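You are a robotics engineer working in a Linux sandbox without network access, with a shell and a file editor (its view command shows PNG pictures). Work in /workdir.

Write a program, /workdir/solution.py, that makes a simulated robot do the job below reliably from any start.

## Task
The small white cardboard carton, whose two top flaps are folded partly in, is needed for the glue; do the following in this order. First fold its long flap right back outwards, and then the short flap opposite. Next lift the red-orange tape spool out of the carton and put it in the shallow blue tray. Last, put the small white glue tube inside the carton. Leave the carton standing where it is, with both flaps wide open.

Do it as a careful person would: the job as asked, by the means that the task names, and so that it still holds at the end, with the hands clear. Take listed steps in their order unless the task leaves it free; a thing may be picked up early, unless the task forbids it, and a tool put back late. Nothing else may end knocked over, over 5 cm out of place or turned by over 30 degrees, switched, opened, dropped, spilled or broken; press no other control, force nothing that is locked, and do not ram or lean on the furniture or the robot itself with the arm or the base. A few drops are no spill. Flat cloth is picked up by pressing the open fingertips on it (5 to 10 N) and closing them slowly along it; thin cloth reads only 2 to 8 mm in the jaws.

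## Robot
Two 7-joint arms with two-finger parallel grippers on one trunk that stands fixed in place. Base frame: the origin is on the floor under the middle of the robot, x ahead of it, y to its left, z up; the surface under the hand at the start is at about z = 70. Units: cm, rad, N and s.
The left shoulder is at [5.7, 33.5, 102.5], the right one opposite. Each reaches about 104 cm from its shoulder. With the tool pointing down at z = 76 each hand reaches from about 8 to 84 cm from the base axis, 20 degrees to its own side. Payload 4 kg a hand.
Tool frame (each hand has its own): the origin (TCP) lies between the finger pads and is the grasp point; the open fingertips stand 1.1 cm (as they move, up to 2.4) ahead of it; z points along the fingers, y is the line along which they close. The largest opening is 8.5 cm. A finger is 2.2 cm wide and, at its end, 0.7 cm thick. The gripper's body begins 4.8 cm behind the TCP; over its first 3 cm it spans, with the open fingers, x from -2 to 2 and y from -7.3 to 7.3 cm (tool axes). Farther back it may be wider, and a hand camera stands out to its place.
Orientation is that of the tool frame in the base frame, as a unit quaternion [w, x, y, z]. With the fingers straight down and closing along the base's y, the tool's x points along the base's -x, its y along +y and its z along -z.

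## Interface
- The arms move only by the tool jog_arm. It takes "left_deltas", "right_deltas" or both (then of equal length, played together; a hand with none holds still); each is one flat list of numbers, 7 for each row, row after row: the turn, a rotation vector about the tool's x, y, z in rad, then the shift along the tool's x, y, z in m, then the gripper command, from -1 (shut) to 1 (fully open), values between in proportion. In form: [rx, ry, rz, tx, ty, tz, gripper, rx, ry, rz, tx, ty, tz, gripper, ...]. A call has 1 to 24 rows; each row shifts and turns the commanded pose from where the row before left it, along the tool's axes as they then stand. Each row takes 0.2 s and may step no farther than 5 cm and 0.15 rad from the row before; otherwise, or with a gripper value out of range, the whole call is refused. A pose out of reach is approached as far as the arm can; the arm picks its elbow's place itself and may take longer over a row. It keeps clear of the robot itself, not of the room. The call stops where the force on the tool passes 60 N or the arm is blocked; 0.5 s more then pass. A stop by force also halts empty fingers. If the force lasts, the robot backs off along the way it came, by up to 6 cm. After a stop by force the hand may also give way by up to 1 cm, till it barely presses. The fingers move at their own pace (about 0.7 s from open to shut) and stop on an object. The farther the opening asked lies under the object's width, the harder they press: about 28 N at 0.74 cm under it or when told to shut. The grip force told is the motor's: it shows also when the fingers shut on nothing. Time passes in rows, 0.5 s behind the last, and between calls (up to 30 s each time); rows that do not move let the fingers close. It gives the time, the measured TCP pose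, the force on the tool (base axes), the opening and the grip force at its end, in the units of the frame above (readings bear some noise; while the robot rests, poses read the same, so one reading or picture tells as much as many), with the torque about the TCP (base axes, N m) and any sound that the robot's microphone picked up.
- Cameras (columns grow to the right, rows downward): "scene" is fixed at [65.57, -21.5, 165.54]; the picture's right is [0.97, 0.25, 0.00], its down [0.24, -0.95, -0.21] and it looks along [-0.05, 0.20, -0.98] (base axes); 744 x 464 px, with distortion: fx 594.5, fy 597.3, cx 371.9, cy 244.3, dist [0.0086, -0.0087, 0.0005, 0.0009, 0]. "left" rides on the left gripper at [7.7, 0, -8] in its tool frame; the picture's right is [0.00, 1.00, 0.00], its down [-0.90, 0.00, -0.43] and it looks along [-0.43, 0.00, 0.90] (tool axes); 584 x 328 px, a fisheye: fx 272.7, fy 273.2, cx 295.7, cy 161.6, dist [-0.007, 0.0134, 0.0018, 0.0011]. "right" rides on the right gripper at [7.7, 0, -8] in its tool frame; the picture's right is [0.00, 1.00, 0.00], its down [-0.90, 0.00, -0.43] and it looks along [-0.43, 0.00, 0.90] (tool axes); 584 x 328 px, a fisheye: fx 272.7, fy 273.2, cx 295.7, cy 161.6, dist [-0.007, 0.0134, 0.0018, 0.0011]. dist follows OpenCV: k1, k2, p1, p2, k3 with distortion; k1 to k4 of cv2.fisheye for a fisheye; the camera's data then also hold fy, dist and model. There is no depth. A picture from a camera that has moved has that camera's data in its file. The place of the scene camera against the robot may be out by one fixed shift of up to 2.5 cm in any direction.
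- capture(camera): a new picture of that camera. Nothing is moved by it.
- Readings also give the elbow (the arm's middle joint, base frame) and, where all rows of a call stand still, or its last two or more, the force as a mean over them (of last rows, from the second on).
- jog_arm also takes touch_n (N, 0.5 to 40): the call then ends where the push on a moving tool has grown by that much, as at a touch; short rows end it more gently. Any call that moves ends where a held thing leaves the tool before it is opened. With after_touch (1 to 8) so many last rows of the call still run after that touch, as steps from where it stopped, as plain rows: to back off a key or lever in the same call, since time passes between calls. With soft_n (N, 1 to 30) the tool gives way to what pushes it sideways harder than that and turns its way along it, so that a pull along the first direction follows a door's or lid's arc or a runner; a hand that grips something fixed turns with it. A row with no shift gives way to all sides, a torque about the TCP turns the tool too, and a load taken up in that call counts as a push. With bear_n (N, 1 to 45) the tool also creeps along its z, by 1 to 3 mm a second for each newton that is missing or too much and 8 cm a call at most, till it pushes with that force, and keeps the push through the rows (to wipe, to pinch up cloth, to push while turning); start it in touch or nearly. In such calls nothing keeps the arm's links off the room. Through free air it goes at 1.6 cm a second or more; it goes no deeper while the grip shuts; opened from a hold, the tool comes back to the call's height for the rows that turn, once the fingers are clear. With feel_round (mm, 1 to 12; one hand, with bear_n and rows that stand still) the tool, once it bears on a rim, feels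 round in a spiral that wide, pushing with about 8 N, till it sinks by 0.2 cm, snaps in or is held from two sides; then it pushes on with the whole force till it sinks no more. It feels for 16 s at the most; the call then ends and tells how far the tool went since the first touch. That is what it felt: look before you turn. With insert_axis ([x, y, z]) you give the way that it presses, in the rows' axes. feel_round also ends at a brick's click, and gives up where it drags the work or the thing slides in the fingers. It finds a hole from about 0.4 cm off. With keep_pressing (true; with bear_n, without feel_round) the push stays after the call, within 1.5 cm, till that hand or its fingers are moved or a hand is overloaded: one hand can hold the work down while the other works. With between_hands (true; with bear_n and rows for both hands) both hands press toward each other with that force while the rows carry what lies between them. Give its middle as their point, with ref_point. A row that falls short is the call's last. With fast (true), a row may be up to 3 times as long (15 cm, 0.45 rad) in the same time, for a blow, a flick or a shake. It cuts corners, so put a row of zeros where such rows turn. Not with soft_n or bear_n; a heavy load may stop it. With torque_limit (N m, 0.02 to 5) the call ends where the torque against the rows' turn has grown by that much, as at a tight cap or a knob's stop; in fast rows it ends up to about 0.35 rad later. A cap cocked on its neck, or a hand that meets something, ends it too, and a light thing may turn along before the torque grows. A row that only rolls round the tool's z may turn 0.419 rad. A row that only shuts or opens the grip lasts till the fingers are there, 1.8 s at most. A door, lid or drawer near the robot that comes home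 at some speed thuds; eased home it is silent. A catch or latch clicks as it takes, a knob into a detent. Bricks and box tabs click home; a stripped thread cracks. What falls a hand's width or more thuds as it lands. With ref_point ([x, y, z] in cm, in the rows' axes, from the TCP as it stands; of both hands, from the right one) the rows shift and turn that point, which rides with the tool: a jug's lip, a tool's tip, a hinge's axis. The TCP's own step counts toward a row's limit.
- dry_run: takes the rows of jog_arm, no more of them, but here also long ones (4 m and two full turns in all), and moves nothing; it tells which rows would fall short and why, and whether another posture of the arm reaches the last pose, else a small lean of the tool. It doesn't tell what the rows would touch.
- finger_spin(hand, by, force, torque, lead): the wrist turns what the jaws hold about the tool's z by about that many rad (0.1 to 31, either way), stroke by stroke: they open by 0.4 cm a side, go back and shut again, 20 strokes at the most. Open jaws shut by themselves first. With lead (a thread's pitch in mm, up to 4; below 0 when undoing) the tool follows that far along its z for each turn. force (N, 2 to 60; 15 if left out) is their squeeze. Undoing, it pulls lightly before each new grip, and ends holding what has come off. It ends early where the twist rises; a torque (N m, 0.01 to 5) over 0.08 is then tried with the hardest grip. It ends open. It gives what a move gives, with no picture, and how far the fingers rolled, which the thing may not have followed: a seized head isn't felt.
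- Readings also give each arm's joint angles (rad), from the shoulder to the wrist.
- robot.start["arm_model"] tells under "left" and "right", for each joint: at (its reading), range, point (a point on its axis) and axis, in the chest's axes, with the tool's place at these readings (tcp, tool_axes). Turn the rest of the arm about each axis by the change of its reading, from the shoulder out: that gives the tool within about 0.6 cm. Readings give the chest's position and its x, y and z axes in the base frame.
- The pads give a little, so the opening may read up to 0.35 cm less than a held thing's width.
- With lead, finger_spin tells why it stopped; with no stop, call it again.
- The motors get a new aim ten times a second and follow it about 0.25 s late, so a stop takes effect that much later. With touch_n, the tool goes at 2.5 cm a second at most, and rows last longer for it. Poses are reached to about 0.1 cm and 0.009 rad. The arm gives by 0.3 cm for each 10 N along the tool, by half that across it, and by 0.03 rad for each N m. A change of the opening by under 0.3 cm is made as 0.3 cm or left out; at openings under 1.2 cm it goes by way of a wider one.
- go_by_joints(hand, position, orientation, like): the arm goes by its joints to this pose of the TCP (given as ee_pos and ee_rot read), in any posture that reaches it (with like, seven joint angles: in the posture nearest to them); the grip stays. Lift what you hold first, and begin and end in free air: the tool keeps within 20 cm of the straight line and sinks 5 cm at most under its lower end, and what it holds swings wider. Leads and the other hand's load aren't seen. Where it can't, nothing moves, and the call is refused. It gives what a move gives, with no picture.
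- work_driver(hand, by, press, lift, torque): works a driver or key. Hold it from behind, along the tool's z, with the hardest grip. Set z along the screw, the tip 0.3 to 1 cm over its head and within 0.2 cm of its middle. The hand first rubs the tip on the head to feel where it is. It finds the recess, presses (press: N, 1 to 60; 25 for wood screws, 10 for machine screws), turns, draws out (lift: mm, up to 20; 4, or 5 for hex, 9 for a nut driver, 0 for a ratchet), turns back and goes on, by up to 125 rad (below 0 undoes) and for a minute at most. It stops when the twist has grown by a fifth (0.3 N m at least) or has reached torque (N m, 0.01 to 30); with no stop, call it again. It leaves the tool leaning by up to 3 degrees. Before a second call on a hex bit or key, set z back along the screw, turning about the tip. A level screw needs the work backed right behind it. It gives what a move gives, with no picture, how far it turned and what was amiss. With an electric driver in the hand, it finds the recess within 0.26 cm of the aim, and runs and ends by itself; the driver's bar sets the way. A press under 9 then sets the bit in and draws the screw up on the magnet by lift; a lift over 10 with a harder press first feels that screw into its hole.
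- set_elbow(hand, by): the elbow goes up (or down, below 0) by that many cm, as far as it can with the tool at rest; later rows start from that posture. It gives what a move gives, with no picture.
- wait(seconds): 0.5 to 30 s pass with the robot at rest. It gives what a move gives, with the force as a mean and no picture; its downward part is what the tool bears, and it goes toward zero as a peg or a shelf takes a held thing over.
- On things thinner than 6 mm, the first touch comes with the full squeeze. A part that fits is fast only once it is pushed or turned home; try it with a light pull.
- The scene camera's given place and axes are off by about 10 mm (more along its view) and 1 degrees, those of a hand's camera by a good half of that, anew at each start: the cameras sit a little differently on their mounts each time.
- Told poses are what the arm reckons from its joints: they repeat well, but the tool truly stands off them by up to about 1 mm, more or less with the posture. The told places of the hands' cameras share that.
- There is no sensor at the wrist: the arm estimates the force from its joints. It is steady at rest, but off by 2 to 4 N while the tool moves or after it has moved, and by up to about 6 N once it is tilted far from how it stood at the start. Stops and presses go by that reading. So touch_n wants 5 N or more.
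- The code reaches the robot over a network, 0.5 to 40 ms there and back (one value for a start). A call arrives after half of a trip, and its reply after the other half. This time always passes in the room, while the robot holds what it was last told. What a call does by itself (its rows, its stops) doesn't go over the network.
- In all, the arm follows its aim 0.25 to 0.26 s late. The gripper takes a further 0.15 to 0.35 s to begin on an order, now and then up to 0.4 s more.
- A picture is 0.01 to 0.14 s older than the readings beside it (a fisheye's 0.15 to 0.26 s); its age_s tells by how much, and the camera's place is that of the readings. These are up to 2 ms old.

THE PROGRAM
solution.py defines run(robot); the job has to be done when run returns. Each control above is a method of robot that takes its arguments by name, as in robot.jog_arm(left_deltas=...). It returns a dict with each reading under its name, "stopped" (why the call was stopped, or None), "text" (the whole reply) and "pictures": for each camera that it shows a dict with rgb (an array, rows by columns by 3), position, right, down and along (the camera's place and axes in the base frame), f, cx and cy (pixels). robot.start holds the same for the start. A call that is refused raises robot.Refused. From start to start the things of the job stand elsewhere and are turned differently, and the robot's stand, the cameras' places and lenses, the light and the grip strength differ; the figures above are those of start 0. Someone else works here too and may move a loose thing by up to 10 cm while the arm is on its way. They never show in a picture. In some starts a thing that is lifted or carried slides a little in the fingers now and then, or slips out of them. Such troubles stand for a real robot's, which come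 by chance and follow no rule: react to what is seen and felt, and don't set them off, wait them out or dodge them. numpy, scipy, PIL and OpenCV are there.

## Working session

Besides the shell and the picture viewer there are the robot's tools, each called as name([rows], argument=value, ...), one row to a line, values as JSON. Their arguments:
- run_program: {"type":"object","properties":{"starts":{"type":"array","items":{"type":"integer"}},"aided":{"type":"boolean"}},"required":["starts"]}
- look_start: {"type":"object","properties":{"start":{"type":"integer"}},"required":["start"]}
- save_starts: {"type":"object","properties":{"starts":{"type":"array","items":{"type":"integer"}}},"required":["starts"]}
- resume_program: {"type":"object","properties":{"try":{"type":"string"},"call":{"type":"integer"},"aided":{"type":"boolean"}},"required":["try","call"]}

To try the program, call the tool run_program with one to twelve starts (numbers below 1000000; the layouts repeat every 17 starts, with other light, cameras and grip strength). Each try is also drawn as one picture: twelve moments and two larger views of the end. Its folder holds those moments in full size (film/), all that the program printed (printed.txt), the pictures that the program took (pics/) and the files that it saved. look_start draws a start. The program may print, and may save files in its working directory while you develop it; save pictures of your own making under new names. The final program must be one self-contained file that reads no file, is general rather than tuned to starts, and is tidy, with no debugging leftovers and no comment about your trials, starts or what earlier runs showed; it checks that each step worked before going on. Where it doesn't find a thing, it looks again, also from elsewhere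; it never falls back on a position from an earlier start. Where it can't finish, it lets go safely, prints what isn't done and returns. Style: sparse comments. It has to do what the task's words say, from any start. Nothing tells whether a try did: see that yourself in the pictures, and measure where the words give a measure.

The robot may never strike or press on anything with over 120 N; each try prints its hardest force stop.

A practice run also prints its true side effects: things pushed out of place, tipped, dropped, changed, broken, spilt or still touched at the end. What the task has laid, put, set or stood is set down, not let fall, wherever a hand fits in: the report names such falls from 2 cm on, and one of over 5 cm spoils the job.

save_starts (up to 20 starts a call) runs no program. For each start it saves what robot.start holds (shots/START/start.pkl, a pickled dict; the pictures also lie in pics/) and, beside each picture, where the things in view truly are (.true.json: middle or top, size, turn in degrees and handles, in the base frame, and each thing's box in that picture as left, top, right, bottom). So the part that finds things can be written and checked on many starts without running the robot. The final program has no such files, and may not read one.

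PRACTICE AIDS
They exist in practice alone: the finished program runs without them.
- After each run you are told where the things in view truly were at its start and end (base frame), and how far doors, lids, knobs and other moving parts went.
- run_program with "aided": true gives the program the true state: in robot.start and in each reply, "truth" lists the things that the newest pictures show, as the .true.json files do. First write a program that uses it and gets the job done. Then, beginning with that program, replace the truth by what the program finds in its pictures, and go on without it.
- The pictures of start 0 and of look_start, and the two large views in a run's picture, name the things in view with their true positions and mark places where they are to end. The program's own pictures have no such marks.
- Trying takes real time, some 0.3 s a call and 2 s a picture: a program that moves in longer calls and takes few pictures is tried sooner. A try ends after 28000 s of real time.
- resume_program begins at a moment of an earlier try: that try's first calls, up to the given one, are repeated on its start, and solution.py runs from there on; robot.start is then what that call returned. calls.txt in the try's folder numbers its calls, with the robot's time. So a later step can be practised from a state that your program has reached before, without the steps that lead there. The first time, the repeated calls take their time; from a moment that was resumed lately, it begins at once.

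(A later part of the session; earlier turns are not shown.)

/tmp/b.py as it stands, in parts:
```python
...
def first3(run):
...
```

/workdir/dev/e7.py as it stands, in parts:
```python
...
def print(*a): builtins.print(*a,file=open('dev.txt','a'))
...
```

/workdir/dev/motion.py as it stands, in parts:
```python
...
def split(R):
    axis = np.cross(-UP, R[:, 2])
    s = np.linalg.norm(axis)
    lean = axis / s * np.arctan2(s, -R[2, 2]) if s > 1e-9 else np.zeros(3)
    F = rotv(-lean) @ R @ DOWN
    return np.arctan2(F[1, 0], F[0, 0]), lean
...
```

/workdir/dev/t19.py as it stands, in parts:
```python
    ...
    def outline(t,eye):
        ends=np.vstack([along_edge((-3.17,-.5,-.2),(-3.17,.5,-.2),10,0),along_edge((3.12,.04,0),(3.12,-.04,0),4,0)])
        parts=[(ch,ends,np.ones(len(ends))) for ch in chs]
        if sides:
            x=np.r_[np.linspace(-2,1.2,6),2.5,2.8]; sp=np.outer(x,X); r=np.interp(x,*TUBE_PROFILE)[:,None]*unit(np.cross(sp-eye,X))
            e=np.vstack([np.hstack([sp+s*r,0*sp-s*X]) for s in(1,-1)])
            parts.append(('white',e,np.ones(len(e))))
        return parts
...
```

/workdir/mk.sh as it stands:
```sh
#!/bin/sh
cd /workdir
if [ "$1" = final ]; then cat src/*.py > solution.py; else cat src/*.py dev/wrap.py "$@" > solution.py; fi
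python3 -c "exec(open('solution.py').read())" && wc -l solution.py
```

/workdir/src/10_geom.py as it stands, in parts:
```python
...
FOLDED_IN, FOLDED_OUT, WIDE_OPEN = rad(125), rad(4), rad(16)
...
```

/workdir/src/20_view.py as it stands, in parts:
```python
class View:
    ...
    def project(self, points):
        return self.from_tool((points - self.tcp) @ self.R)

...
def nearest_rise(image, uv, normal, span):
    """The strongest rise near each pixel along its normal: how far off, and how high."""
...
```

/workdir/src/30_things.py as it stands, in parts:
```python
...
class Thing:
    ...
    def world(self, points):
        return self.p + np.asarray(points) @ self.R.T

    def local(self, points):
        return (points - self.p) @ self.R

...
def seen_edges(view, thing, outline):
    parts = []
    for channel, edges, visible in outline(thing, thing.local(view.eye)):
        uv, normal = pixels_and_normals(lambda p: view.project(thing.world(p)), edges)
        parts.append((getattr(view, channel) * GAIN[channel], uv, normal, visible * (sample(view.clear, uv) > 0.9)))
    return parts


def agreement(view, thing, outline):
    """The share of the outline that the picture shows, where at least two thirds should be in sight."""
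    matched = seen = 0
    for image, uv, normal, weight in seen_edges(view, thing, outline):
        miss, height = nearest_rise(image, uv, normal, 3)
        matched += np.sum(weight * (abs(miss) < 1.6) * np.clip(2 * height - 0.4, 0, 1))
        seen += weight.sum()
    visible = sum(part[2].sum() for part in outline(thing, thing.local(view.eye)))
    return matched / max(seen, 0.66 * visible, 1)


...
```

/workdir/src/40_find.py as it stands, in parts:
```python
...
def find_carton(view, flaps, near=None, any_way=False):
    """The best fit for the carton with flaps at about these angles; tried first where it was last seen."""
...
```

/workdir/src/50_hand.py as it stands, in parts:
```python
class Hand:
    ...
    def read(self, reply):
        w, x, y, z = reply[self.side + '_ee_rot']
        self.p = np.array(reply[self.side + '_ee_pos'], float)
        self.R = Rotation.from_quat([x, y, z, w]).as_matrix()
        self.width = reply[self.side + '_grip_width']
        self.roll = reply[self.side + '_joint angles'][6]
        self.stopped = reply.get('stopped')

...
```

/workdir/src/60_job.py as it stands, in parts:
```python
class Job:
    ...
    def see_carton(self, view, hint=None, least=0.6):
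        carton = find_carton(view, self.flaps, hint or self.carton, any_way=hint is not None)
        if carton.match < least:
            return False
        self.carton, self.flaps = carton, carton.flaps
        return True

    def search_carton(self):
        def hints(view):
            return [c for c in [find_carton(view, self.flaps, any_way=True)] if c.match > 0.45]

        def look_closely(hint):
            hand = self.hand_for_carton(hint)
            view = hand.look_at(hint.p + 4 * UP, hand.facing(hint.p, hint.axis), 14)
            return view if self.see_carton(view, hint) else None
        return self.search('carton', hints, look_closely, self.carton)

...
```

```bash
cd /workdir && python3 - <<'E'
import ast,re
rows=[]
for l in open('/tmp/b.txt'):
    run,rest=l.split(' ',1)
    try:
        a,z=rest.rsplit(' ',1); rows.append((run,ast.literal_eval(a),z.strip()))
    except Exception: print(l)
tru=lambda p: abs(p[1])<16 and 55<p[0]<90
print('close', sorted(r[1][2][1] for r in rows if tru(r[1][2][0]))[:15])
for k in (0,1):
    print('true hints',k,len([1 for r in rows if tru(r[1][k][0])]),sorted(r[1][k][1] for r in rows if tru(r[1][k][0]))[:15])
    print('false hints',k,[(r[0],r[1][k],r[1][1-k][1]) for r in rows if not tru(r[1][k][0])])
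print([r for r in rows if not tru(r[1][2][0]) or r[1][2][1]<0.85])
E
```

```text
close [0.8, 0.81, 0.82, 0.82, 0.84, 0.86, 0.87, 0.88, 0.88, 0.89, 0.89, 0.89, 0.9, 0.9, 0.9]
true hints 0 90 [0.7, 0.71, 0.73, 0.73, 0.73, 0.74, 0.74, 0.75, 0.75, 0.75, 0.76, 0.78, 0.85, 0.88, 0.88]
false hints 0 [('013_start111', ([83.8, 37.5], 0.88), 0.89), ('013_start113', ([83.6, 41.4], 0.9), 0.93), ('027_start118', ([83.5, 37.1], 0.9), 0.95), ('027_start127', ([83.5, 41.7], 0.89), 0.92), ('027_start128', ([83.5, 37.3], 0.89), 0.93), ('028_start130', ([83.6, 41.5], 0.89), 0.94), ('028_start135', ([83.5, 37.4], 0.85), 0.95), ('030_start144', ([83.6, 41.6], 0.91), 0.95), ('030_start145', ([83.7, 37.7], 0.85), 0.91), ('030_start147', ([83.5, 41.6], 0.89), 0.99), ('034_start152', ([83.5, 37.8], 0.82), 0.92), ('034_start158', ([88.7, 47.4], 0.64), 0.98), ('034_start161', ([83.6, 41.7], 0.89), 0.96), ('034_start162', ([83.6, 37.5], 0.89), 0.91), ('035_start164', ([83.6, 41.4], 0.88), 0.94), ('035_start169', ([83.5, 37.3], 0.85), 0.91), ('037_start178', ([83.5, 41.7], 0.9), 0.95), ('037_start179', ([83.7, 37.3], 0.86), 0.92), ('037_start181', ([83.6, 41.8], 0.91), 1.0), ('037_start186', ([83.6, 36.6], 0.83), 0.91), ('038_start4003', ([83.5, 41.5], 0.91), 0.98), ('038_start4004', ([83.5, 37.4], 0.84), 0.97), ('038_start4006', ([83.7, 41.7], 0.89), 0.96), ('038_start4011', ([83.6, 37.5], 0.86), 0.91), ('044_start195', ([83.6, 41.7], 0.9), 0.96), ('044_start196', ([83.5, 37.6], 0.84), 0.92), ('044_start198', ([83.5, 41.5], 0.88), 0.95), ('045_start5201', ([83.5, 37.3], 0.87), 0.9), ('045_start5210', ([83.6, 41.5], 0.87), 0.96), ('045_start5211', ([83.5, 37.3], 0.91), 0.9)]
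true hints 1 120 [0.86, 0.87, 0.88, 0.89, 0.9, 0.9, 0.9, 0.9, 0.9, 0.9, 0.91, 0.91, 0.91, 0.91, 0.91]
false hints 1 []
[('013_start111', [([83.8, 37.5], 0.88), ([68.2, -4.7], 0.89), ([68.2, -5.1], 0.82)], '88'), ('013_start113', [([83.6, 41.4], 0.9), ([68.2, 0.1], 0.93), ([68.2, -0.2], 0.81)], '88'), ('037_start186', [([83.6, 36.6], 0.83), ([68.4, -4.8], 0.91), ([68.2, -5.2], 0.8)], '98'), ('044_start189', [([73.3, -5.1], 0.91), ([72.8, -5.2], 0.93), ([72.6, -4.9], 0.82)], '87'), ('045_start5201', [([83.5, 37.3], 0.87), ([68.3, -5.1], 0.9), ([68.2, -5.1], 0.84)], '98'), ('045_start5211', [([83.5, 37.3], 0.91), ([68.1, -5.0], 0.9), ([83.1, 39.3], 0.59)], '88')]
```

```bash
cd /workdir && python3 - <<'E'
import re
p='src/30_things.py'; s=open(p).read()
s=s.replace('''def agreement(view, thing, outline):
    """The share of the outline that the picture shows, where at least two thirds should be in sight."""''','''def agreement(view, thing, outline, in_sight=0.66):
    """The share of the outline that the picture shows, where at least this much should be in sight."""''')
s=s.replace("max(seen, 0.66 * visible, 1)","max(seen, in_sight * visible, 1)")
open(p,'w').write(s)
E
cat > /tmp/c.py <<'E'
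exec(open('/tmp/b.py').read().split("def one")[0])
def lenmatch(view,thing,outline):
    m=t=0
    for (ch,edges,vis),(image,uv,normal,weight) in zip(outline(thing,thing.local(view.eye)),seen_edges(view,thing,outline)):
        miss,height=nearest_rise(image,uv,normal,3)
        L=np.linalg.norm(view.project(thing.world(edges[:,:3]+0.1*edges[:,3:]))-uv,axis=1)
        m+=np.sum(L*weight*(abs(miss)<1.6)*np.clip(2*height-.4,0,1)); t+=np.sum(L*vis)
    return m/t
def one(run):
    V=first3(run)[:2]; fl=np.array([FOLDED_IN]*2)
    H=[find_carton(v,fl,any_way=True) for v in V]
    return run,[(x.p[:2].round(1).tolist(),round(float(x.match),2),round(float(agreement(v,x,carton_outline,1)),2),round(float(lenmatch(v,x,carton_outline)),2)) for v,x in zip(V,H)]
if __name__=='__main__':
    runs=[r for r in sorted(os.listdir('/workdir/runs')) if r[:3] in ('013','027','028','030','034','035','037','038','044','045')]
    with Pool(2) as p:
        R=p.map(one,runs)
    pickle.dump(R,open('/tmp/c.pkl','wb'))
    tru=lambda p: abs(p[1])<16 and 55<p[0]<90
    for j in (1,2,3):
        print(j,'false',sorted(h[j] for r,H in R for h in H if not tru(h[0]))[::-1][:12])
        print(j,'best true',sorted(max(h[j] for h in H if tru(h[0])) for r,H in R)[:12])
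E
OMP_NUM_THREADS=1 timeout 570 python3 /tmp/c.py
```

```text
1 false [0.91, 0.91, 0.91, 0.91, 0.9, 0.9, 0.9, 0.9, 0.89, 0.89, 0.89, 0.89]
1 best true [0.89, 0.9, 0.9, 0.91, 0.91, 0.91, 0.91, 0.91, 0.91, 0.91, 0.91, 0.92]
2 false [0.67, 0.66, 0.65, 0.65, 0.65, 0.65, 0.64, 0.64, 0.64, 0.64, 0.64, 0.64]
2 best true [0.89, 0.9, 0.9, 0.91, 0.91, 0.91, 0.91, 0.91, 0.91, 0.91, 0.91, 0.92]
3 false [0.66, 0.66, 0.65, 0.64, 0.64, 0.64, 0.64, 0.63, 0.63, 0.63, 0.63, 0.63]
3 best true [0.87, 0.88, 0.88, 0.88, 0.88, 0.89, 0.89, 0.89, 0.89, 0.89, 0.9, 0.9]
```

```bash
cd /workdir && python3 - <<'E'
p='src/60_job.py'; s=open(p).read()
s=s.replace('''            return [c for c in [find_carton(view, self.flaps, any_way=True)] if c.match > 0.45]
''','''            carton = find_carton(view, self.flaps, any_way=True)
            return [replace(carton, match=agreement(view, carton, carton_outline, 1))] if carton.match > 0.45 else []
''')
s=s.replace('''            return view if self.see_carton(view, hint) else None
''','''            return view if self.see_carton(view, hint, 0.6 if hint is self.carton else 0.72) else None
''')
open(p,'w').write(s)
E
python3 - <<'E'
import glob,re,collections
import numpy as np
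st=collections.defaultdict(list)
for f in sorted(glob.glob('/workdir/runs/*/dev.txt')):
    run=f.split('/')[-2]
    if int(run[:3])<27: continue
    tag=None; done=set()
    for l in open(f):
        if l.startswith('LOOK'):
            tag=l.split()[6]; done=set(); k=l.split()[1]
        else:
            m=re.match(r'\s+(find_\w+) \[(.*?)\].*? m ([0-9.]+)',l)
            if m and m[1] not in done:
                done.add(m[1]); st[(m[1],tag.split('/')[-1] if 'look_closely' not in tag else '/'.join(tag.split('/')[-3::2]))].append((float(m[3]),run,k,m[2]))
for key,v in sorted(st.items()):
    a=np.array([x[0] for x in v])
    print(key,len(a),np.histogram(a,[0,.3,.45,.5,.55,.6,.65,.7,.75,.8,.9,1.01])[0])
print('bins 0,.3,.45,.5,.55,.6,.65,.7,.75,.8,.9,1')
print([x for x in st[('find_tubes','look_for_tube')] if .45<x[0]<.85])
E
```

```text
('find_carton', 'fold') 150 [ 0  1  3  0  1  0  0  1 12 89 43]
('find_carton', 'look_at_carton') 214 [  0   0   0   0   0   0   0   0   0   3 211]
('find_carton', 'look_for_tube') 135 [  4   0   1   2   1   1   1   2   1  19 103]
('find_carton', 'overviews') 1 [0 0 0 0 0 0 0 0 0 0 1]
('find_carton', 'search_carton/look_closely') 80 [ 0  0  0  0  0  0  0  0  0  1 79]
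('find_carton', 'spool_from_carton') 89 [ 0  0  0  0  0  0  0  0  0  0 89]
('find_carton', 'survey') 74 [ 0  0  0  0  0  0  1  1  5 18 49]
('find_carton', 'tube_to_carton') 50 [ 0  0  0  0  0  0  0  0  0  0 50]
('find_spool', 'locate_spool/look_closely') 341 [  0   0   0   0   0   0   3   3   7  47 281]
('find_spool', 'spool_from_carton') 89 [ 0  0  0  0  1  0  0  0  0 24 64]
('find_spool', 'stray_spool') 149 [  0   0   0   0   0   0   1   1   6  30 111]
('find_tray', 'locate_spool/look_closely') 317 [  0   2   4   3   6   8   7   1   2   2 282]
('find_tray', 'overviews') 1 [0 0 0 0 0 0 0 0 0 0 1]
('find_tray', 'spool_to_tray') 145 [ 0  7 13 52 23 27 21  1  0  0  1]
('find_tray', 'survey') 75 [ 0  0  0  1  0  1  1  2  1  6 63]
('find_tubes', 'locate_spool/look_closely') 62 [ 1  1  1  1  0  0  0  0  1  4 53]
('find_tubes', 'look_for_tube') 295 [62 46 14 17  8 30  6  3  7 14 88]
('find_tubes', 'overviews') 24 [3 4 3 3 3 3 2 3 0 0 0]
('find_tubes', 'pick_tube') 96 [ 0  0  1  1  0  0  0  1  5 22 66]
bins 0,.3,.45,.5,.55,.6,.65,.7,.75,.8,.9,1
[(0.77, '027_start122', '10', '73.04 27.24 70.4 '), (0.67, '027_start126', '23', ' 62.24 -59.03  70.56'), (0.52, '027_start126', '24', ' 62.17 -53.98  70.4 '), (0.62, '027_start126', '25', ' 62.34 -54.25  70.6 '), (0.63, '027_start126', '28', ' 96.88 -46.05  70.38'), (0.61, '027_start126', '30', ' 92.28 -37.83  70.6 '), (0.51, '027_start126', '31', ' 92.39 -38.06  70.56'), (0.63, '027_start126', '33', ' 92.33 -37.85  70.59'), (0.6, '027_start126', '35', '39.04 25.63 70.39'), (0.5, '027_start126', '39', ' 34.71 -37.48  70.56'), (0.47, '027_start126', '41', ' 35.21 -22.68  70.56'), (0.5, '027_start126', '45', ' 94.44 -65.03  70.56'), (0.59, '027_start126', '49', ' 63.81 -55.17  70.59'), (0.6, '027_start126', '52', ' 62.14 -66.78  70.56'),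 (0.5, '027_start126', '53', ' 62.21 -60.24  70.39'), (0.59, '027_start126', '54', ' 63.4  -55.75  70.56'), (0.75, '030_start142', '11', '59.03 12.4  70.6 '), (0.58, '030_start145', '25', ' 90.09 -54.95  70.6 '), (0.67, '030_start145', '27', ' 90.31 -56.02  70.56'), (0.6, '030_start145', '28', ' 57.26 -66.07  70.6 '), (0.49, '030_start145', '29', ' 57.75 -64.09  70.56'), (0.61, '030_start145', '30', ' 58.69 -65.69  70.6 '), (0.52, '030_start145', '36', ' 87.39 -48.16  70.56'), (0.66, '030_start145', '38', ' 90.27 -55.79  70.6 '), (0.62, '030_start145', '46', ' 58.87 -65.38  70.56'), (0.52, '030_start145', '48', ' 57.76 -64.08  70.56'), (0.63, '030_start145', '49', ' 58.89 -64.89  70.56'), (0.58, '030_start145', '53', ' 37.78 -23.62  70.38'), (0.54, '030_start145', '55', ' 38.81 -19.69  70.39'), (0.55, '030_start145', '60', '76.76 28.65 70.56'), (0.6, '030_start145', '62', '71.97 41.86 70.56'), (0.48, '030_start145', '65', '73.76 45.5  70.56'), (0.46, '030_start145', '67', ' 59.89 -63.1   70.59'), (0.52, '030_start145', '68', ' 57.79 -64.05  70.56'), (0.61, '030_start145', '69', ' 59.1  -64.89  70.59'), (0.64, '030_start145', '70', ' 89.31 -53.6   70.59'), (0.61, '030_start145', '72', ' 90.28 -56.26  70.56'), (0.54, '030_start145', '75', ' 87.87 -48.64  70.56'), (0.65, '030_start145', '77', ' 90.26 -55.7   70.6 '), (0.48, '030_start145', '79', ' 57.77 -63.91  70.38'), (0.73, '030_start145', '80', ' 58.82 -65.24  70.6 '), (0.51, '030_start145', '83', ' 57.79 -64.14  70.56'), (0.63, '030_start145', '84', ' 58.95 -65.29  70.56'), (0.61, '030_start145', '88', ' 90.44 -56.29  70.39'), (0.6, '030_start145', '90', ' 87.94 -48.57  70.56'), (0.53, '030_start145', '91', ' 58.5  -65.79  70.56'), (0.52, '030_start145', '92', ' 57.76 -64.05  70.56'), (0.69, '030_start145', '93', ' 58.83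 -65.1   70.59'), (0.5, '030_start145', '96', ' 87.47 -48.21  70.56'), (0.6, '030_start145', '98', ' 90.41 -56.24  70.6 '), (0.48, '030_start145', '100', '36.55 22.99 70.38'), (0.55, '030_start145', '102', '39.69 18.2  70.38'), (0.47, '030_start145', '104', ' 37.4  -25.25  70.56'), (0.47, '030_start145', '105', ' 40.23 -27.05  70.56'), (0.53, '030_start145', '106', ' 38.81 -20.    70.56'), (0.56, '030_start145', '108', ' 57.9  -64.05  70.6 '), (0.61, '030_start145', '109', ' 59.14 -64.91  70.59'), (0.54, '030_start145', '111', ' 57.75 -63.86  70.6 '), (0.68, '030_start145', '112', ' 58.83 -65.06  70.56'), (0.53, '030_start145', '119', '72.88 43.11 70.55'), (0.6, '030_start145', '124', ' 91.43 -61.42  70.6 '), (0.64, '030_start145', '126', ' 90.01 -54.97  70.6 '), (0.63, '030_start145', '129', ' 89.32 -53.55  70.6 '), (0.46, '030_start145', '130', ' 77.25 -48.82  70.56'), (0.63, '030_start145', '131', ' 85.76 -46.48  70.6 '), (0.63, '030_start145', '132', ' 58.65 -65.66  70.6 '), (0.46, '030_start145', '133', ' 57.62 -69.1   70.56'), (0.6, '030_start145', '134', ' 57.2  -69.42  70.56'), (0.76, '032_start3', '10', '73.12 27.31 70.38'), (0.63, '033_start11', '12', '61.57 -2.15 70.56'), (0.6, '033_start11', '13', '61.41 -2.15 70.38'), (0.62, '033_start11', '14', '61.57 -2.1  70.56'), (0.6, '033_start11', '15', '61.37 -2.11 70.4 '), (0.72, '033_start11', '16', '61.68 -2.1  70.56'), (0.8, '033_start11', '18', '61.04  3.6  70.6 '), (0.77, '033_start11', '19', '61.05  3.53 70.56'), (0.56, '033_start30', '17', '72.81  1.91 70.56'), (0.74, '033_start30', '18', '72.67  1.82 70.36'), (0.6, '033_start30', '19', '72.82  1.85 70.56'), (0.75, '033_start30', '20', '72.68  1.84 70.36'), (0.82, '033_start30', '21', '71.96  1.85 70.56'), (0.84, '033_start9', '25', '63.47 -2.03 70.38'), (0.78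, '033_start9', '27', '62.73 -1.91 70.56'), (0.84, '033_start9', '28', '61.65 -1.5  70.39'), (0.84, '034_start156', '10', '73.18 27.31 70.39'), (0.77, '034_start157', '17', '67.9   8.07 70.6 '), (0.82, '034_start157', '19', '67.96  8.23 70.56')]
```

```bash
cd /workdir && ./mk.sh final && awk 'length>120' solution.py | wc -l; diff dev/solution_044.py solution.py; cp solution.py dev/solution_046.py
```

```text
1258 solution.py
0
404,405c404,405
< def agreement(view, thing, outline):
<     """The share of the outline that the picture shows, where at least two thirds should be in sight."""
---
> def agreement(view, thing, outline, in_sight=0.66):
>     """The share of the outline that the picture shows, where at least this much should be in sight."""
412c412
<     return matched / max(seen, 0.66 * visible, 1)
---
>     return matched / max(seen, in_sight * visible, 1)
866c866,867
<             return [c for c in [find_carton(view, self.flaps, any_way=True)] if c.match > 0.45]
---
>             carton = find_carton(view, self.flaps, any_way=True)
>             return [replace(carton, match=agreement(view, carton, carton_outline, 1))] if carton.match > 0.45 else []
871c872
<             return view if self.see_carton(view, hint) else None
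---
>             return view if self.see_carton(view, hint, 0.6 if hint is self.carton else 0.72) else None
```

run_program(starts=[5211])

```text
start 5211: the program ran to its end; ended at 146 s after 97 calls; force stops 0; side effects: none; picture: runs/046_start5211/film.png
truly, at the start (base frame, cm): white box lid middle [68.0, -4.3, 76.8], turned to 125.0 degrees (shut 175.0, open 0.0); white box flap middle [68.0, -6.4, 75.9], turned to -125.0 degrees (shut -170.0, open 0.0); orange tape spool middle [68.0, -5.0, 71.4], turned -90.0 degrees; board tray top [52.5, -31.1, 70.2], turned 122.0 degrees; white glue tube middle [49.8, 25.6, 70.5], turned -15.0 degrees; white card box middle [68.0, -5.0, 72.1], turned 0.0 degrees; blue board tray middle [52.5, -31.1, 71.2], turned 122.0 degrees; empty red can middle [76.6, 40.4, 76.8], turned -132.0 degrees
truly, at the end (base frame, cm): white box lid middle [68.0, 0.6, 74.3], turned to 2.4 degrees (shut 175.0, open 0.0); white box flap middle [68.1, -9.6, 74.3], turned to -3.9 degrees (shut -170.0, open 0.0); orange tape spool middle [52.6, -31.1, 71.5], turned -90.0 degrees; board tray top [52.5, -31.1, 70.2], turned 122.0 degrees; white glue tube middle [68.0, -5.3, 70.6], turned -1.0 degrees; white card box middle [68.0, -5.1, 72.1], turned 0.0 degrees; blue board tray middle [52.5, -31.1, 71.2], turned 122.0 degrees; grey scrap tray middle [51.3, -70.2, 71.2], turned -90.0 degrees; empty red can middle [76.6, 40.4, 76.8], turned -132.0 degrees; steel alcohol dish middle [63.2, -65.2, 71.6], turned -90.0 degrees
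truly, parts that move: white box lid turns from 175 (shut) to 0 (open) degrees: 125 at the start, 2.4 to 125 on the way, 2.4 at the end; white box flap turns from -170 (shut) to 0 (open) degrees: -125 at the start, -125 to -3.9 on the way, -3.9 at the end
The job is done.
```

run_program(starts=[730001,730002,730003,730004,730005,730006,730007,730008,730009,730010,730011,730012])

```text
start 730001: the program ran to its end; ended at 161 s after 104 calls; force stops 0; side effects: none; picture: runs/047_start730001/film.png
truly, at the start (base frame, cm): white box lid middle [73.0, 0.7, 76.8], turned to 125.0 degrees (shut 175.0, open 0.0); white box flap middle [73.0, -1.4, 75.9], turned to -125.0 degrees (shut -170.0, open 0.0); orange tape spool middle [73.0, 0.0, 71.4], turned -90.0 degrees; board tray top [58.5, -13.9, 70.2], turned 175.0 degrees; white glue tube middle [57.9, 40.6, 70.5], turned 124.0 degrees; white card box middle [73.0, 0.0, 72.1], turned 0.0 degrees; blue board tray middle [58.5, -13.9, 71.2], turned 175.0 degrees
truly, at the end (base frame, cm): white box lid middle [73.0, 5.5, 74.2], turned to 2.0 degrees (shut 175.0, open 0.0); white box flap middle [73.0, -4.7, 74.2], turned to -1.2 degrees (shut -170.0, open 0.0); orange tape spool middle [58.3, -13.6, 71.5], turned -159.0 degrees; board tray top [58.5, -13.9, 70.2], turned 175.0 degrees; white glue tube middle [73.1, -0.3, 70.6], turned 179.0 degrees; white card box middle [73.0, -0.2, 72.1], turned 0.0 degrees; grey scrap tray middle [56.3, -65.2, 71.2], turned -90.0 degrees; steel alcohol dish middle [68.2, -60.2, 71.6], turned -90.0 degrees; blue board tray middle [58.5, -13.9, 71.2], turned 175.0 degrees
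truly, parts that move: white box lid turns from 175 (shut) to 0 (open) degrees: 125 at the start, 2 to 125 on the way, 2 at the end; white box flap turns from -170 (shut) to 0 (open) degrees: -125 at the start, -125 to -1.2 on the way, -1.2 at the end
The job is done.

start 730002: the program ran to its end; ended at 140 s after 86 calls; force stops 0; side effects: none; picture: runs/047_start730002/film.png
truly, at the start (base frame, cm): white box lid middle [73.0, 5.7, 76.8], turned to 125.0 degrees (shut 175.0, open 0.0); white box flap middle [73.0, 3.6, 75.9], turned to -125.0 degrees (shut -170.0, open 0.0); orange tape spool middle [73.0, 5.0, 71.4], turned -90.0 degrees; board tray top [74.2, -18.8, 70.2], turned 60.0 degrees; white glue tube middle [60.6, 45.8, 70.5], turned -52.0 degrees; white card box middle [73.0, 5.0, 72.1], turned 0.0 degrees; empty red can middle [81.6, 50.4, 76.8], turned -132.0 degrees
truly, at the end (base frame, cm): white box lid middle [73.0, 10.6, 74.2], turned to 1.7 degrees (shut 175.0, open 0.0); white box flap middle [73.1, 0.4, 74.2], turned to -2.1 degrees (shut -170.0, open 0.0); orange tape spool middle [74.5, -18.5, 71.5], turned -169.0 degrees; board tray top [74.2, -18.8, 70.2], turned 60.0 degrees; white glue tube middle [73.0, 5.0, 70.6], turned -1.0 degrees; white card box middle [73.1, 5.0, 72.1], turned 0.0 degrees; grey scrap tray middle [56.3, -60.2, 71.2], turned -90.0 degrees; steel alcohol dish middle [68.2, -55.2, 71.6], turned -90.0 degrees; sponge middle [68.0, -65.8, 71.6]; blue phone cover middle [57.5, -74.5, 71.1], turned 0.0 degrees; blue donor phone middle [57.5, -74.5, 70.6], turned 0.0 degrees
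truly, parts that move: white box lid turns from 175 (shut) to 0 (open) degrees: 125 at the start, 1.7 to 125 on the way, 1.7 at the end; white box flap turns from -170 (shut) to 0 (open) degrees: -125 at the start, -125 to -2.1 on the way, -2.1 at the end; pliers handle turns from 0 (shut) to 38 (open) degrees: 0 at the start, 0 to 0 on the way, 0 at the end; foil tape tail turns from 0 (shut) to 100 (open) degrees: -0.2 at the start, -0.2 to -0.2 on the way, -0.2 at the end; curved tweezers arm turns from 0 (shut) to 4 (open) degrees: -0 at the start, -0 to -0 on the way, -0 at the end
The job is done.

start 730003: the program ran to its end; ended at 141 s after 85 calls; force stops 0; side effects: none; picture: runs/047_start730003/film.png
truly, at the start (base frame, cm): white box lid middle [73.0, -4.3, 76.8], turned to 125.0 degrees (shut 175.0, open 0.0); white box flap middle [73.0, -6.4, 75.9], turned to -125.0 degrees (shut -170.0, open 0.0); orange tape spool middle [73.0, -5.0, 71.4], turned -90.0 degrees; board tray top [62.8, -38.5, 70.2], turned 17.0 degrees; white glue tube middle [59.0, 12.3, 70.5], turned 14.0 degrees; white card box middle [73.0, -5.0, 72.1], turned 0.0 degrees; blue board tray middle [62.8, -38.5, 71.2], turned 17.0 degrees
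truly, at the end (base frame, cm): white box lid middle [73.0, 0.6, 74.3], turned to 3.3 degrees (shut 175.0, open 0.0); white box flap middle [73.0, -9.5, 74.2], turned to -0.9 degrees (shut -170.0, open 0.0); orange tape spool middle [63.1, -38.7, 71.5], turned -90.0 degrees; board tray top [62.8, -38.5, 70.2], turned 17.0 degrees; white glue tube middle [73.0, -5.0, 70.6], turned 1.0 degrees; white card box middle [73.0, -5.0, 72.1], turned 0.0 degrees; blue board tray middle [62.8, -38.5, 71.2], turned 17.0 degrees; grey scrap tray middle [56.3, -70.2, 71.2], turned -90.0 degrees; steel alcohol dish middle [68.2, -65.2, 71.6], turned -90.0 degrees
truly, parts that move: white box lid turns from 175 (shut) to 0 (open) degrees: 125 at the start, 3.3 to 125 on the way, 3.3 at the end; white box flap turns from -170 (shut) to 0 (open) degrees: -125 at the start, -125 to -0.9 on the way, -0.9 at the end; pliers handle turns from 0 (shut) to 38 (open) degrees: 0 at the start, 0 to 0 on the way, 0 at the end; near board catch slides from 0 (shut) to 1 (open) mm: -0 at the start, -0 to -0 on the way, -0 at the end; foil tape tail turns from 0 (shut) to 100 (open) degrees: -0.2 at the start, -0.2 to -0.2 on the way, -0.2 at the end; curved tweezers arm turns from 0 (shut) to 4 (open) degrees: -0 at the start, -0 to -0 on the way, -0 at the end
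The job is done.

start 730004: the program ran to its end; ended at 154 s after 83 calls; force stops 0; side effects: tape spool tipped; white box tipped; white box was pushed out of place; picture: runs/047_start730004/film.png
truly, at the start (base frame, cm): white box lid middle [73.0, 5.7, 76.8], turned to 125.0 degrees (shut 175.0, open 0.0); white box flap middle [73.0, 3.6, 75.9], turned to -125.0 degrees (shut -170.0, open 0.0); orange tape spool middle [73.0, 5.0, 71.4], turned -90.0 degrees; board tray top [65.6, -12.0, 70.2], turned 95.0 degrees; white glue tube middle [66.1, 6.1, 70.5], turned 74.0 degrees; white card box middle [73.0, 5.0, 72.1], turned 0.0 degrees; blue board tray middle [65.6, -12.0, 71.2], turned 95.0 degrees
truly, at the end (base frame, cm): white box lid middle [72.4, -0.8, 73.7], turned to 115.0 degrees (shut 175.0, open 0.0); white box flap middle [72.8, 0.7, 71.5], turned to -141.3 degrees (shut -170.0, open 0.0); board tray top [65.6, -12.1, 70.2], turned 95.0 degrees; white glue tube middle [66.1, 6.1, 70.5], turned 74.0 degrees; white card box middle [73.6, 4.0, 72.5], turned -13.0 degrees; grey scrap tray middle [56.3, -60.2, 71.2], turned -90.0 degrees; steel alcohol dish middle [68.2, -55.2, 71.6], turned -90.0 degrees; sponge middle [68.0, -65.8, 71.6]
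truly, parts that move: white box lid turns from 175 (shut) to 0 (open) degrees: 125 at the start, 115 to 125 on the way, 115 at the end; white box flap turns from -170 (shut) to 0 (open) degrees: -125 at the start, -141.3 to -125 on the way, -141.3 at the end
Stopped: the long flap does not stay folded back. Not done: folding back the long flap; folding back the short flap; putting the spool in the tray; putting the glue tube in the carton; checking that both flaps are still wide open.

start 730005: the program ran to its end; ended at 155 s after 103 calls; force stops 0; side effects: none; picture: runs/047_start730005/film.png
truly, at the start (base frame, cm): white box lid middle [68.0, 0.7, 76.8], turned to 125.0 degrees (shut 175.0, open 0.0); white box flap middle [68.0, -1.4, 75.9], turned to -125.0 degrees (shut -170.0, open 0.0); orange tape spool middle [68.0, 0.0, 71.4], turned -90.0 degrees; board tray top [69.2, -30.8, 70.2], turned 153.0 degrees; white glue tube middle [52.0, 22.7, 70.5], turned -29.0 degrees; white card box middle [68.0, 0.0, 72.1], turned 0.0 degrees; blue board tray middle [69.2, -30.8, 71.2], turned 153.0 degrees
truly, at the end (base frame, cm): white box lid middle [68.1, 5.6, 74.2], turned to 1.8 degrees (shut 175.0, open 0.0); white box flap middle [68.1, -4.6, 74.2], turned to -2.5 degrees (shut -170.0, open 0.0); orange tape spool middle [69.2, -30.6, 71.5], turned -90.0 degrees; board tray top [69.2, -30.8, 70.2], turned 153.0 degrees; white glue tube middle [68.0, 0.0, 70.6], turned 3.0 degrees; white card box middle [68.1, -0.1, 72.1], turned 0.0 degrees; grey scrap tray middle [51.3, -65.2, 71.2], turned -90.0 degrees; steel alcohol dish middle [63.2, -60.2, 71.6], turned -90.0 degrees; blue board tray middle [69.2,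 -30.8, 71.2], turned 153.0 degrees; empty red can middle [76.6, 45.4, 76.8], turned -132.0 degrees; sponge middle [63.0, -70.8, 71.6]
truly, parts that move: white box lid turns from 175 (shut) to 0 (open) degrees: 125 at the start, 1.8 to 125 on the way, 1.8 at the end; white box flap turns from -170 (shut) to 0 (open) degrees: -125 at the start, -125 to -2.5 on the way, -2.5 at the end; pliers handle turns from 0 (shut) to 38 (open) degrees: 0 at the start, 0 to 0 on the way, 0 at the end; foil tape tail turns from 0 (shut) to 100 (open) degrees: -0.2 at the start, -0.2 to -0.2 on the way, -0.2 at the end; foil tape tail turns from 0 (shut) to 100 (open) degrees: -0.2 at the start, -0.2 to -0.2 on the way, -0.2 at the end; foil tape tail turns from 0 (shut) to 100 (open) degrees: 0.2 at the start, 0.2 to 0.2 on the way, 0.2 at the end; curved tweezers arm turns from 0 (shut) to 4 (open) degrees: -0 at the start, -0 to -0 on the way, -0 at the end
The job is done.

start 730006: the program ran to its end; ended at 154 s after 101 calls; force stops 0; side effects: none; picture: runs/047_start730006/film.png
truly, at the start (base frame, cm): white box lid middle [68.0, -4.3, 76.8], turned to 125.0 degrees (shut 175.0, open 0.0); white box flap middle [68.0, -6.4, 75.9], turned to -125.0 degrees (shut -170.0, open 0.0); board tray top [52.5, -31.1, 70.2], turned 122.0 degrees; white glue tube middle [49.8, 25.6, 70.5], turned -15.0 degrees; white card box middle [68.0, -5.0, 72.1], turned 0.0 degrees; blue board tray middle [52.5, -31.1, 71.2], turned 122.0 degrees; narrow charger lead tip middle [79.3, -49.3, 70.3], turned 179.0 degrees; empty red can middle [76.6, 40.4, 76.8], turned -132.0 degrees; steel alcohol dish middle [63.2, -65.2, 71.6], turned -90.0 degrees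; wide charger lead tip middle [85.9, -46.8, 70.3], turned 135.0 degrees
truly, at the end (base frame, cm): white box lid middle [68.0, 0.6, 74.2], turned to 1.9 degrees (shut 175.0, open 0.0); white box flap middle [68.0, -9.6, 74.2], turned to -3.0 degrees (shut -170.0, open 0.0); orange tape spool middle [52.5, -30.6, 71.5], turned -81.0 degrees; board tray top [52.5, -31.1, 70.2], turned 122.0 degrees; white glue tube middle [67.9, -5.0, 70.6], turned 0.0 degrees; white card box middle [68.0, -5.1, 72.1], turned 0.0 degrees; blue board tray middle [52.5, -31.1, 71.2], turned 122.0 degrees; grey scrap tray middle [51.3, -70.2, 71.2], turned -90.0 degrees; empty red can middle [76.6, 40.4, 76.8], turned -132.0 degrees; steel alcohol dish middle [63.2, -65.2, 71.6], turned -90.0 degrees
truly, parts that move: white box lid turns from 175 (shut) to 0 (open) degrees: 125 at the start, 1.9 to 125 on the way, 1.9 at the end; white box flap turns from -170 (shut) to 0 (open) degrees: -125 at the start, -125 to -3 on the way, -3 at the end; pliers handle turns from 0 (shut) to 38 (open) degrees: 0 at the start, 0 to 0 on the way, 0 at the end; curved tweezers arm turns from 0 (shut) to 4 (open) degrees: -0 at the start, -0 to -0 on the way, -0 at the end
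The job is done.

start 730007: the program ran to its end; ended at 139 s after 88 calls; force stops 0; side effects: none; picture: runs/047_start730007/film.png
truly, at the start (base frame, cm): white box lid middle [73.0, 0.7, 76.8], turned to 125.0 degrees (shut 175.0, open 0.0); white box flap middle [73.0, -1.4, 75.9], turned to -125.0 degrees (shut -170.0, open 0.0); orange tape spool middle [73.0, 0.0, 71.4], turned -90.0 degrees; board tray top [65.7, -31.3, 70.2], turned 131.0 degrees; white glue tube middle [62.6, 6.4, 70.5], turned -134.0 degrees; white card box middle [73.0, 0.0, 72.1], turned 0.0 degrees; blue board tray middle [65.7, -31.3, 71.2], turned 131.0 degrees
truly, at the end (base frame, cm): white box lid middle [73.0, 5.4, 74.2], turned to 1.4 degrees (shut 175.0, open 0.0); white box flap middle [73.0, -4.7, 74.2], turned to -2.8 degrees (shut -170.0, open 0.0); orange tape spool middle [65.9, -31.4, 71.5], turned -179.0 degrees; board tray top [65.7, -31.3, 70.2], turned 131.0 degrees; white glue tube middle [73.0, -0.2, 70.6], turned 179.0 degrees; white card box middle [73.0, -0.2, 72.1], turned 0.0 degrees; blue board tray middle [65.7, -31.3, 71.2], turned 131.0 degrees; grey scrap tray middle [56.3, -65.2, 71.2], turned -90.0 degrees; steel alcohol dish middle [68.2, -60.2, 71.6], turned -90.0 degrees
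truly, parts that move: white box lid turns from 175 (shut) to 0 (open) degrees: 125 at the start, 1.4 to 125 on the way, 1.4 at the end; white box flap turns from -170 (shut) to 0 (open) degrees: -125 at the start, -125 to -2.8 on the way, -2.8 at the end
The job is done.

start 730008: the program ran to its end; ended at 135 s after 88 calls; force stops 0; side effects: none; picture: runs/047_start730008/film.png
truly, at the start (base frame, cm): white box lid middle [68.0, 0.7, 76.8], turned to 125.0 degrees (shut 175.0, open 0.0); white box flap middle [68.0, -1.4, 75.9], turned to -125.0 degrees (shut -170.0, open 0.0); orange tape spool middle [68.0, 0.0, 71.4], turned -90.0 degrees; board tray top [61.9, -19.1, 70.2], turned -63.0 degrees; white glue tube middle [67.2, 23.7, 70.5], turned -59.0 degrees; white card box middle [68.0, 0.0, 72.1], turned 0.0 degrees; blue board tray middle [61.9, -19.1, 71.2], turned -63.0 degrees; empty red can middle [76.6, 45.4, 76.8], turned -132.0 degrees
truly, at the end (base frame, cm): white box lid middle [68.0, 5.6, 74.2], turned to 1.1 degrees (shut 175.0, open 0.0); white box flap middle [68.0, -4.5, 74.2], turned to -1.7 degrees (shut -170.0, open 0.0); orange tape spool middle [61.9, -19.1, 71.5], turned -90.0 degrees; board tray top [61.9, -19.1, 70.2], turned -63.0 degrees; white glue tube middle [67.9, -0.1, 70.6], turned 1.0 degrees; white card box middle [68.0, 0.0, 72.1], turned 0.0 degrees; grey scrap tray middle [51.3, -65.2, 71.2], turned -90.0 degrees; steel alcohol dish middle [63.2, -60.2, 71.6], turned -90.0 degrees; blue board tray middle [61.9, -19.1, 71.2], turned -63.0 degrees; empty red can middle [76.6, 45.4, 76.8], turned -132.0 degrees; sponge middle [63.0, -70.8, 71.6]
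truly, parts that move: white box lid turns from 175 (shut) to 0 (open) degrees: 125 at the start, 1.1 to 125 on the way, 1.1 at the end; white box flap turns from -170 (shut) to 0 (open) degrees: -125 at the start, -125 to -1.7 on the way, -1.7 at the end; pliers handle turns from 0 (shut) to 38 (open) degrees: 0 at the start, 0 to 0 on the way, 0 at the end
The job is done.

start 730009: the program ran to its end; ended at 142 s after 85 calls; force stops 0; side effects: none; picture: runs/047_start730009/film.png
truly, at the start (base frame, cm): white box lid middle [73.0, -4.3, 76.8], turned to 125.0 degrees (shut 175.0, open 0.0); white box flap middle [73.0, -6.4, 75.9], turned to -125.0 degrees (shut -170.0, open 0.0); orange tape spool middle [73.0, -5.0, 71.4], turned -90.0 degrees; board tray top [61.7, -48.3, 70.2], turned -71.0 degrees; white glue tube middle [67.3, 7.0, 70.5], turned 15.0 degrees; white card box middle [73.0, -5.0, 72.1], turned 0.0 degrees; blue board tray middle [61.7, -48.3, 71.2], turned -71.0 degrees
truly, at the end (base frame, cm): white box lid middle [73.1, 0.6, 74.3], turned to 2.2 degrees (shut 175.0, open 0.0); white box flap middle [73.1, -9.6, 74.1], turned to 0.0 degrees (shut -170.0, open 0.0); orange tape spool middle [62.0, -48.6, 71.5], turned -90.0 degrees; board tray top [61.7, -48.3, 70.2], turned -71.0 degrees; white glue tube middle [73.1, -5.1, 70.6], turned 1.0 degrees; white card box middle [73.1, -5.0, 72.1], turned 0.0 degrees; blue board tray middle [61.7, -48.3, 71.2], turned -71.0 degrees; grey scrap tray middle [56.3, -70.2, 71.2], turned -90.0 degrees; steel alcohol dish middle [68.2, -65.2, 71.6], turned -90.0 degrees
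truly, parts that move: white box lid turns from 175 (shut) to 0 (open) degrees: 125 at the start, 2.2 to 125 on the way, 2.2 at the end; white box flap turns from -170 (shut) to 0 (open) degrees: -125 at the start, -125 to 0 on the way, 0 at the end; pliers handle turns from 0 (shut) to 38 (open) degrees: 0 at the start, 0 to 0 on the way, 0 at the end; foil tape tail turns from 0 (shut) to 100 (open) degrees: -0.2 at the start, -0.2 to -0.2 on the way, -0.2 at the end; foil tape tail turns from 0 (shut) to 100 (open) degrees: -0.2 at the start, -0.2 to -0.2 on the way, -0.2 at the end; foil tape tail turns from 0 (shut) to 100 (open) degrees: 0.2 at the start, 0.2 to 0.2 on the way, 0.2 at the end; curved tweezers arm turns from 0 (shut) to 4 (open) degrees: -0 at the start, -0 to -0 on the way, -0 at the end
The job is done.

start 730010: the program ran to its end; ended at 139 s after 85 calls; force stops 0; side effects: none; picture: runs/047_start730010/film.png
truly, at the start (base frame, cm): white box lid middle [78.0, 5.7, 76.8], turned to 125.0 degrees (shut 175.0, open 0.0); white box flap middle [78.0, 3.6, 75.9], turned to -125.0 degrees (shut -170.0, open 0.0); orange tape spool middle [78.0, 5.0, 71.4], turned -90.0 degrees; board tray top [77.5, -15.7, 70.2], turned 97.0 degrees; white glue tube middle [69.5, 22.2, 70.5], turned -62.0 degrees; white card box middle [78.0, 5.0, 72.1], turned 0.0 degrees
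truly, at the end (base frame, cm): white box lid middle [78.0, 10.7, 74.3], turned to 2.9 degrees (shut 175.0, open 0.0); white box flap middle [78.0, 0.6, 74.2], turned to -0.8 degrees (shut -170.0, open 0.0); orange tape spool middle [77.3, -15.4, 71.5], turned -35.0 degrees; board tray top [77.5, -15.7, 70.2], turned 97.0 degrees; white glue tube middle [77.9, 5.1, 70.6], turned -2.0 degrees; white card box middle [78.0, 5.1, 72.1], turned 0.0 degrees; grey scrap tray middle [61.3, -60.2, 71.2], turned -90.0 degrees; steel alcohol dish middle [73.2, -55.2, 71.6], turned -90.0 degrees
truly, parts that move: white box lid turns from 175 (shut) to 0 (open) degrees: 125 at the start, 2.9 to 125 on the way, 2.9 at the end; white box flap turns from -170 (shut) to 0 (open) degrees: -125 at the start, -125 to -0.8 on the way, -0.8 at the end
The job is done.

start 730011: the program ran to its end; ended at 156 s after 100 calls; force stops 0; side effects: none; picture: runs/047_start730011/film.png
truly, at the start (base frame, cm): white box lid middle [73.0, -4.3, 76.8], turned to 125.0 degrees (shut 175.0, open 0.0); white box flap middle [73.0, -6.4, 75.9], turned to -125.0 degrees (shut -170.0, open 0.0); orange tape spool middle [73.0, -5.0, 71.4], turned -90.0 degrees; board tray top [59.9, -42.7, 70.2], turned -48.0 degrees; white glue tube middle [57.9, 20.5, 70.5], turned -38.0 degrees; white card box middle [73.0, -5.0, 72.1], turned 0.0 degrees; blue board tray middle [59.9, -42.7, 71.2], turned -48.0 degrees; empty red can middle [81.6, 40.4, 76.8], turned -132.0 degrees
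truly, at the end (base frame, cm): white box lid middle [73.0, 0.6, 74.3], turned to 2.4 degrees (shut 175.0, open 0.0); white box flap middle [73.0, -9.6, 74.2], turned to -0.4 degrees (shut -170.0, open 0.0); orange tape spool middle [60.0, -42.8, 71.5], turned -90.0 degrees; board tray top [59.9, -42.7, 70.2], turned -48.0 degrees; white glue tube middle [73.0, -5.2, 70.6], turned -1.0 degrees; white card box middle [73.0, -5.1, 72.1], turned 0.0 degrees; blue board tray middle [59.9, -42.7, 71.2], turned -48.0 degrees; grey scrap tray middle [56.3, -70.2, 71.2], turned -90.0 degrees; steel alcohol dish middle [68.2, -65.2, 71.6], turned -90.0 degrees
truly, parts that move: white box lid turns from 175 (shut) to 0 (open) degrees: 125 at the start, 2.4 to 125 on the way, 2.4 at the end; white box flap turns from -170 (shut) to 0 (open) degrees: -125 at the start, -125 to -0.4 on the way, -0.4 at the end; pliers handle turns from 0 (shut) to 38 (open) degrees: 0 at the start, 0 to 0 on the way, 0 at the end
The job is done.

start 730012: the program ran to its end; ended at 133 s after 85 calls; force stops 0; side effects: none; picture: runs/047_start730012/film.png
truly, at the start (base frame, cm): white box lid middle [73.0, -4.3, 76.8], turned to 125.0 degrees (shut 175.0, open 0.0); white box flap middle [73.0, -6.4, 75.9], turned to -125.0 degrees (shut -170.0, open 0.0); orange tape spool middle [73.0, -5.0, 71.4], turned -90.0 degrees; board tray top [59.7, -35.9, 70.2], turned -176.0 degrees; white glue tube middle [58.8, 15.5, 70.5], turned 176.0 degrees; white card box middle [73.0, -5.0, 72.1], turned 0.0 degrees; blue board tray middle [59.7, -35.9, 71.2], turned -176.0 degrees; empty red can middle [81.6, 40.4, 76.8], turned -132.0 degrees; narrow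 charger lead tip middle [84.3, -49.3, 70.3], turned 179.0 degrees
truly, at the end (base frame, cm): white box lid middle [73.1, 0.6, 74.3], turned to 3.5 degrees (shut 175.0, open 0.0); white box flap middle [73.1, -9.5, 74.3], turned to -3.7 degrees (shut -170.0, open 0.0); orange tape spool middle [60.0, -36.1, 71.5], turned -90.0 degrees; board tray top [59.7, -35.9, 70.2], turned -176.0 degrees; white glue tube middle [73.2, -5.0, 70.6], turned 179.0 degrees; white card box middle [73.1, -5.0, 72.1], turned 0.0 degrees; blue board tray middle [59.7, -35.9, 71.2], turned -176.0 degrees; grey scrap tray middle [56.3, -70.2, 71.2], turned -90.0 degrees; steel alcohol dish middle [68.2, -65.2, 71.6], turned -90.0 degrees
truly, parts that move: white box lid turns from 175 (shut) to 0 (open) degrees: 125 at the start, 3.5 to 125 on the way, 3.5 at the end; white box flap turns from -170 (shut) to 0 (open) degrees: -125 at the start, -125 to -3.7 on the way, -3.7 at the end; pliers handle turns from 0 (shut) to 38 (open) degrees: 0 at the start, 0 to 0 on the way, 0 at the end
The job is done.
```

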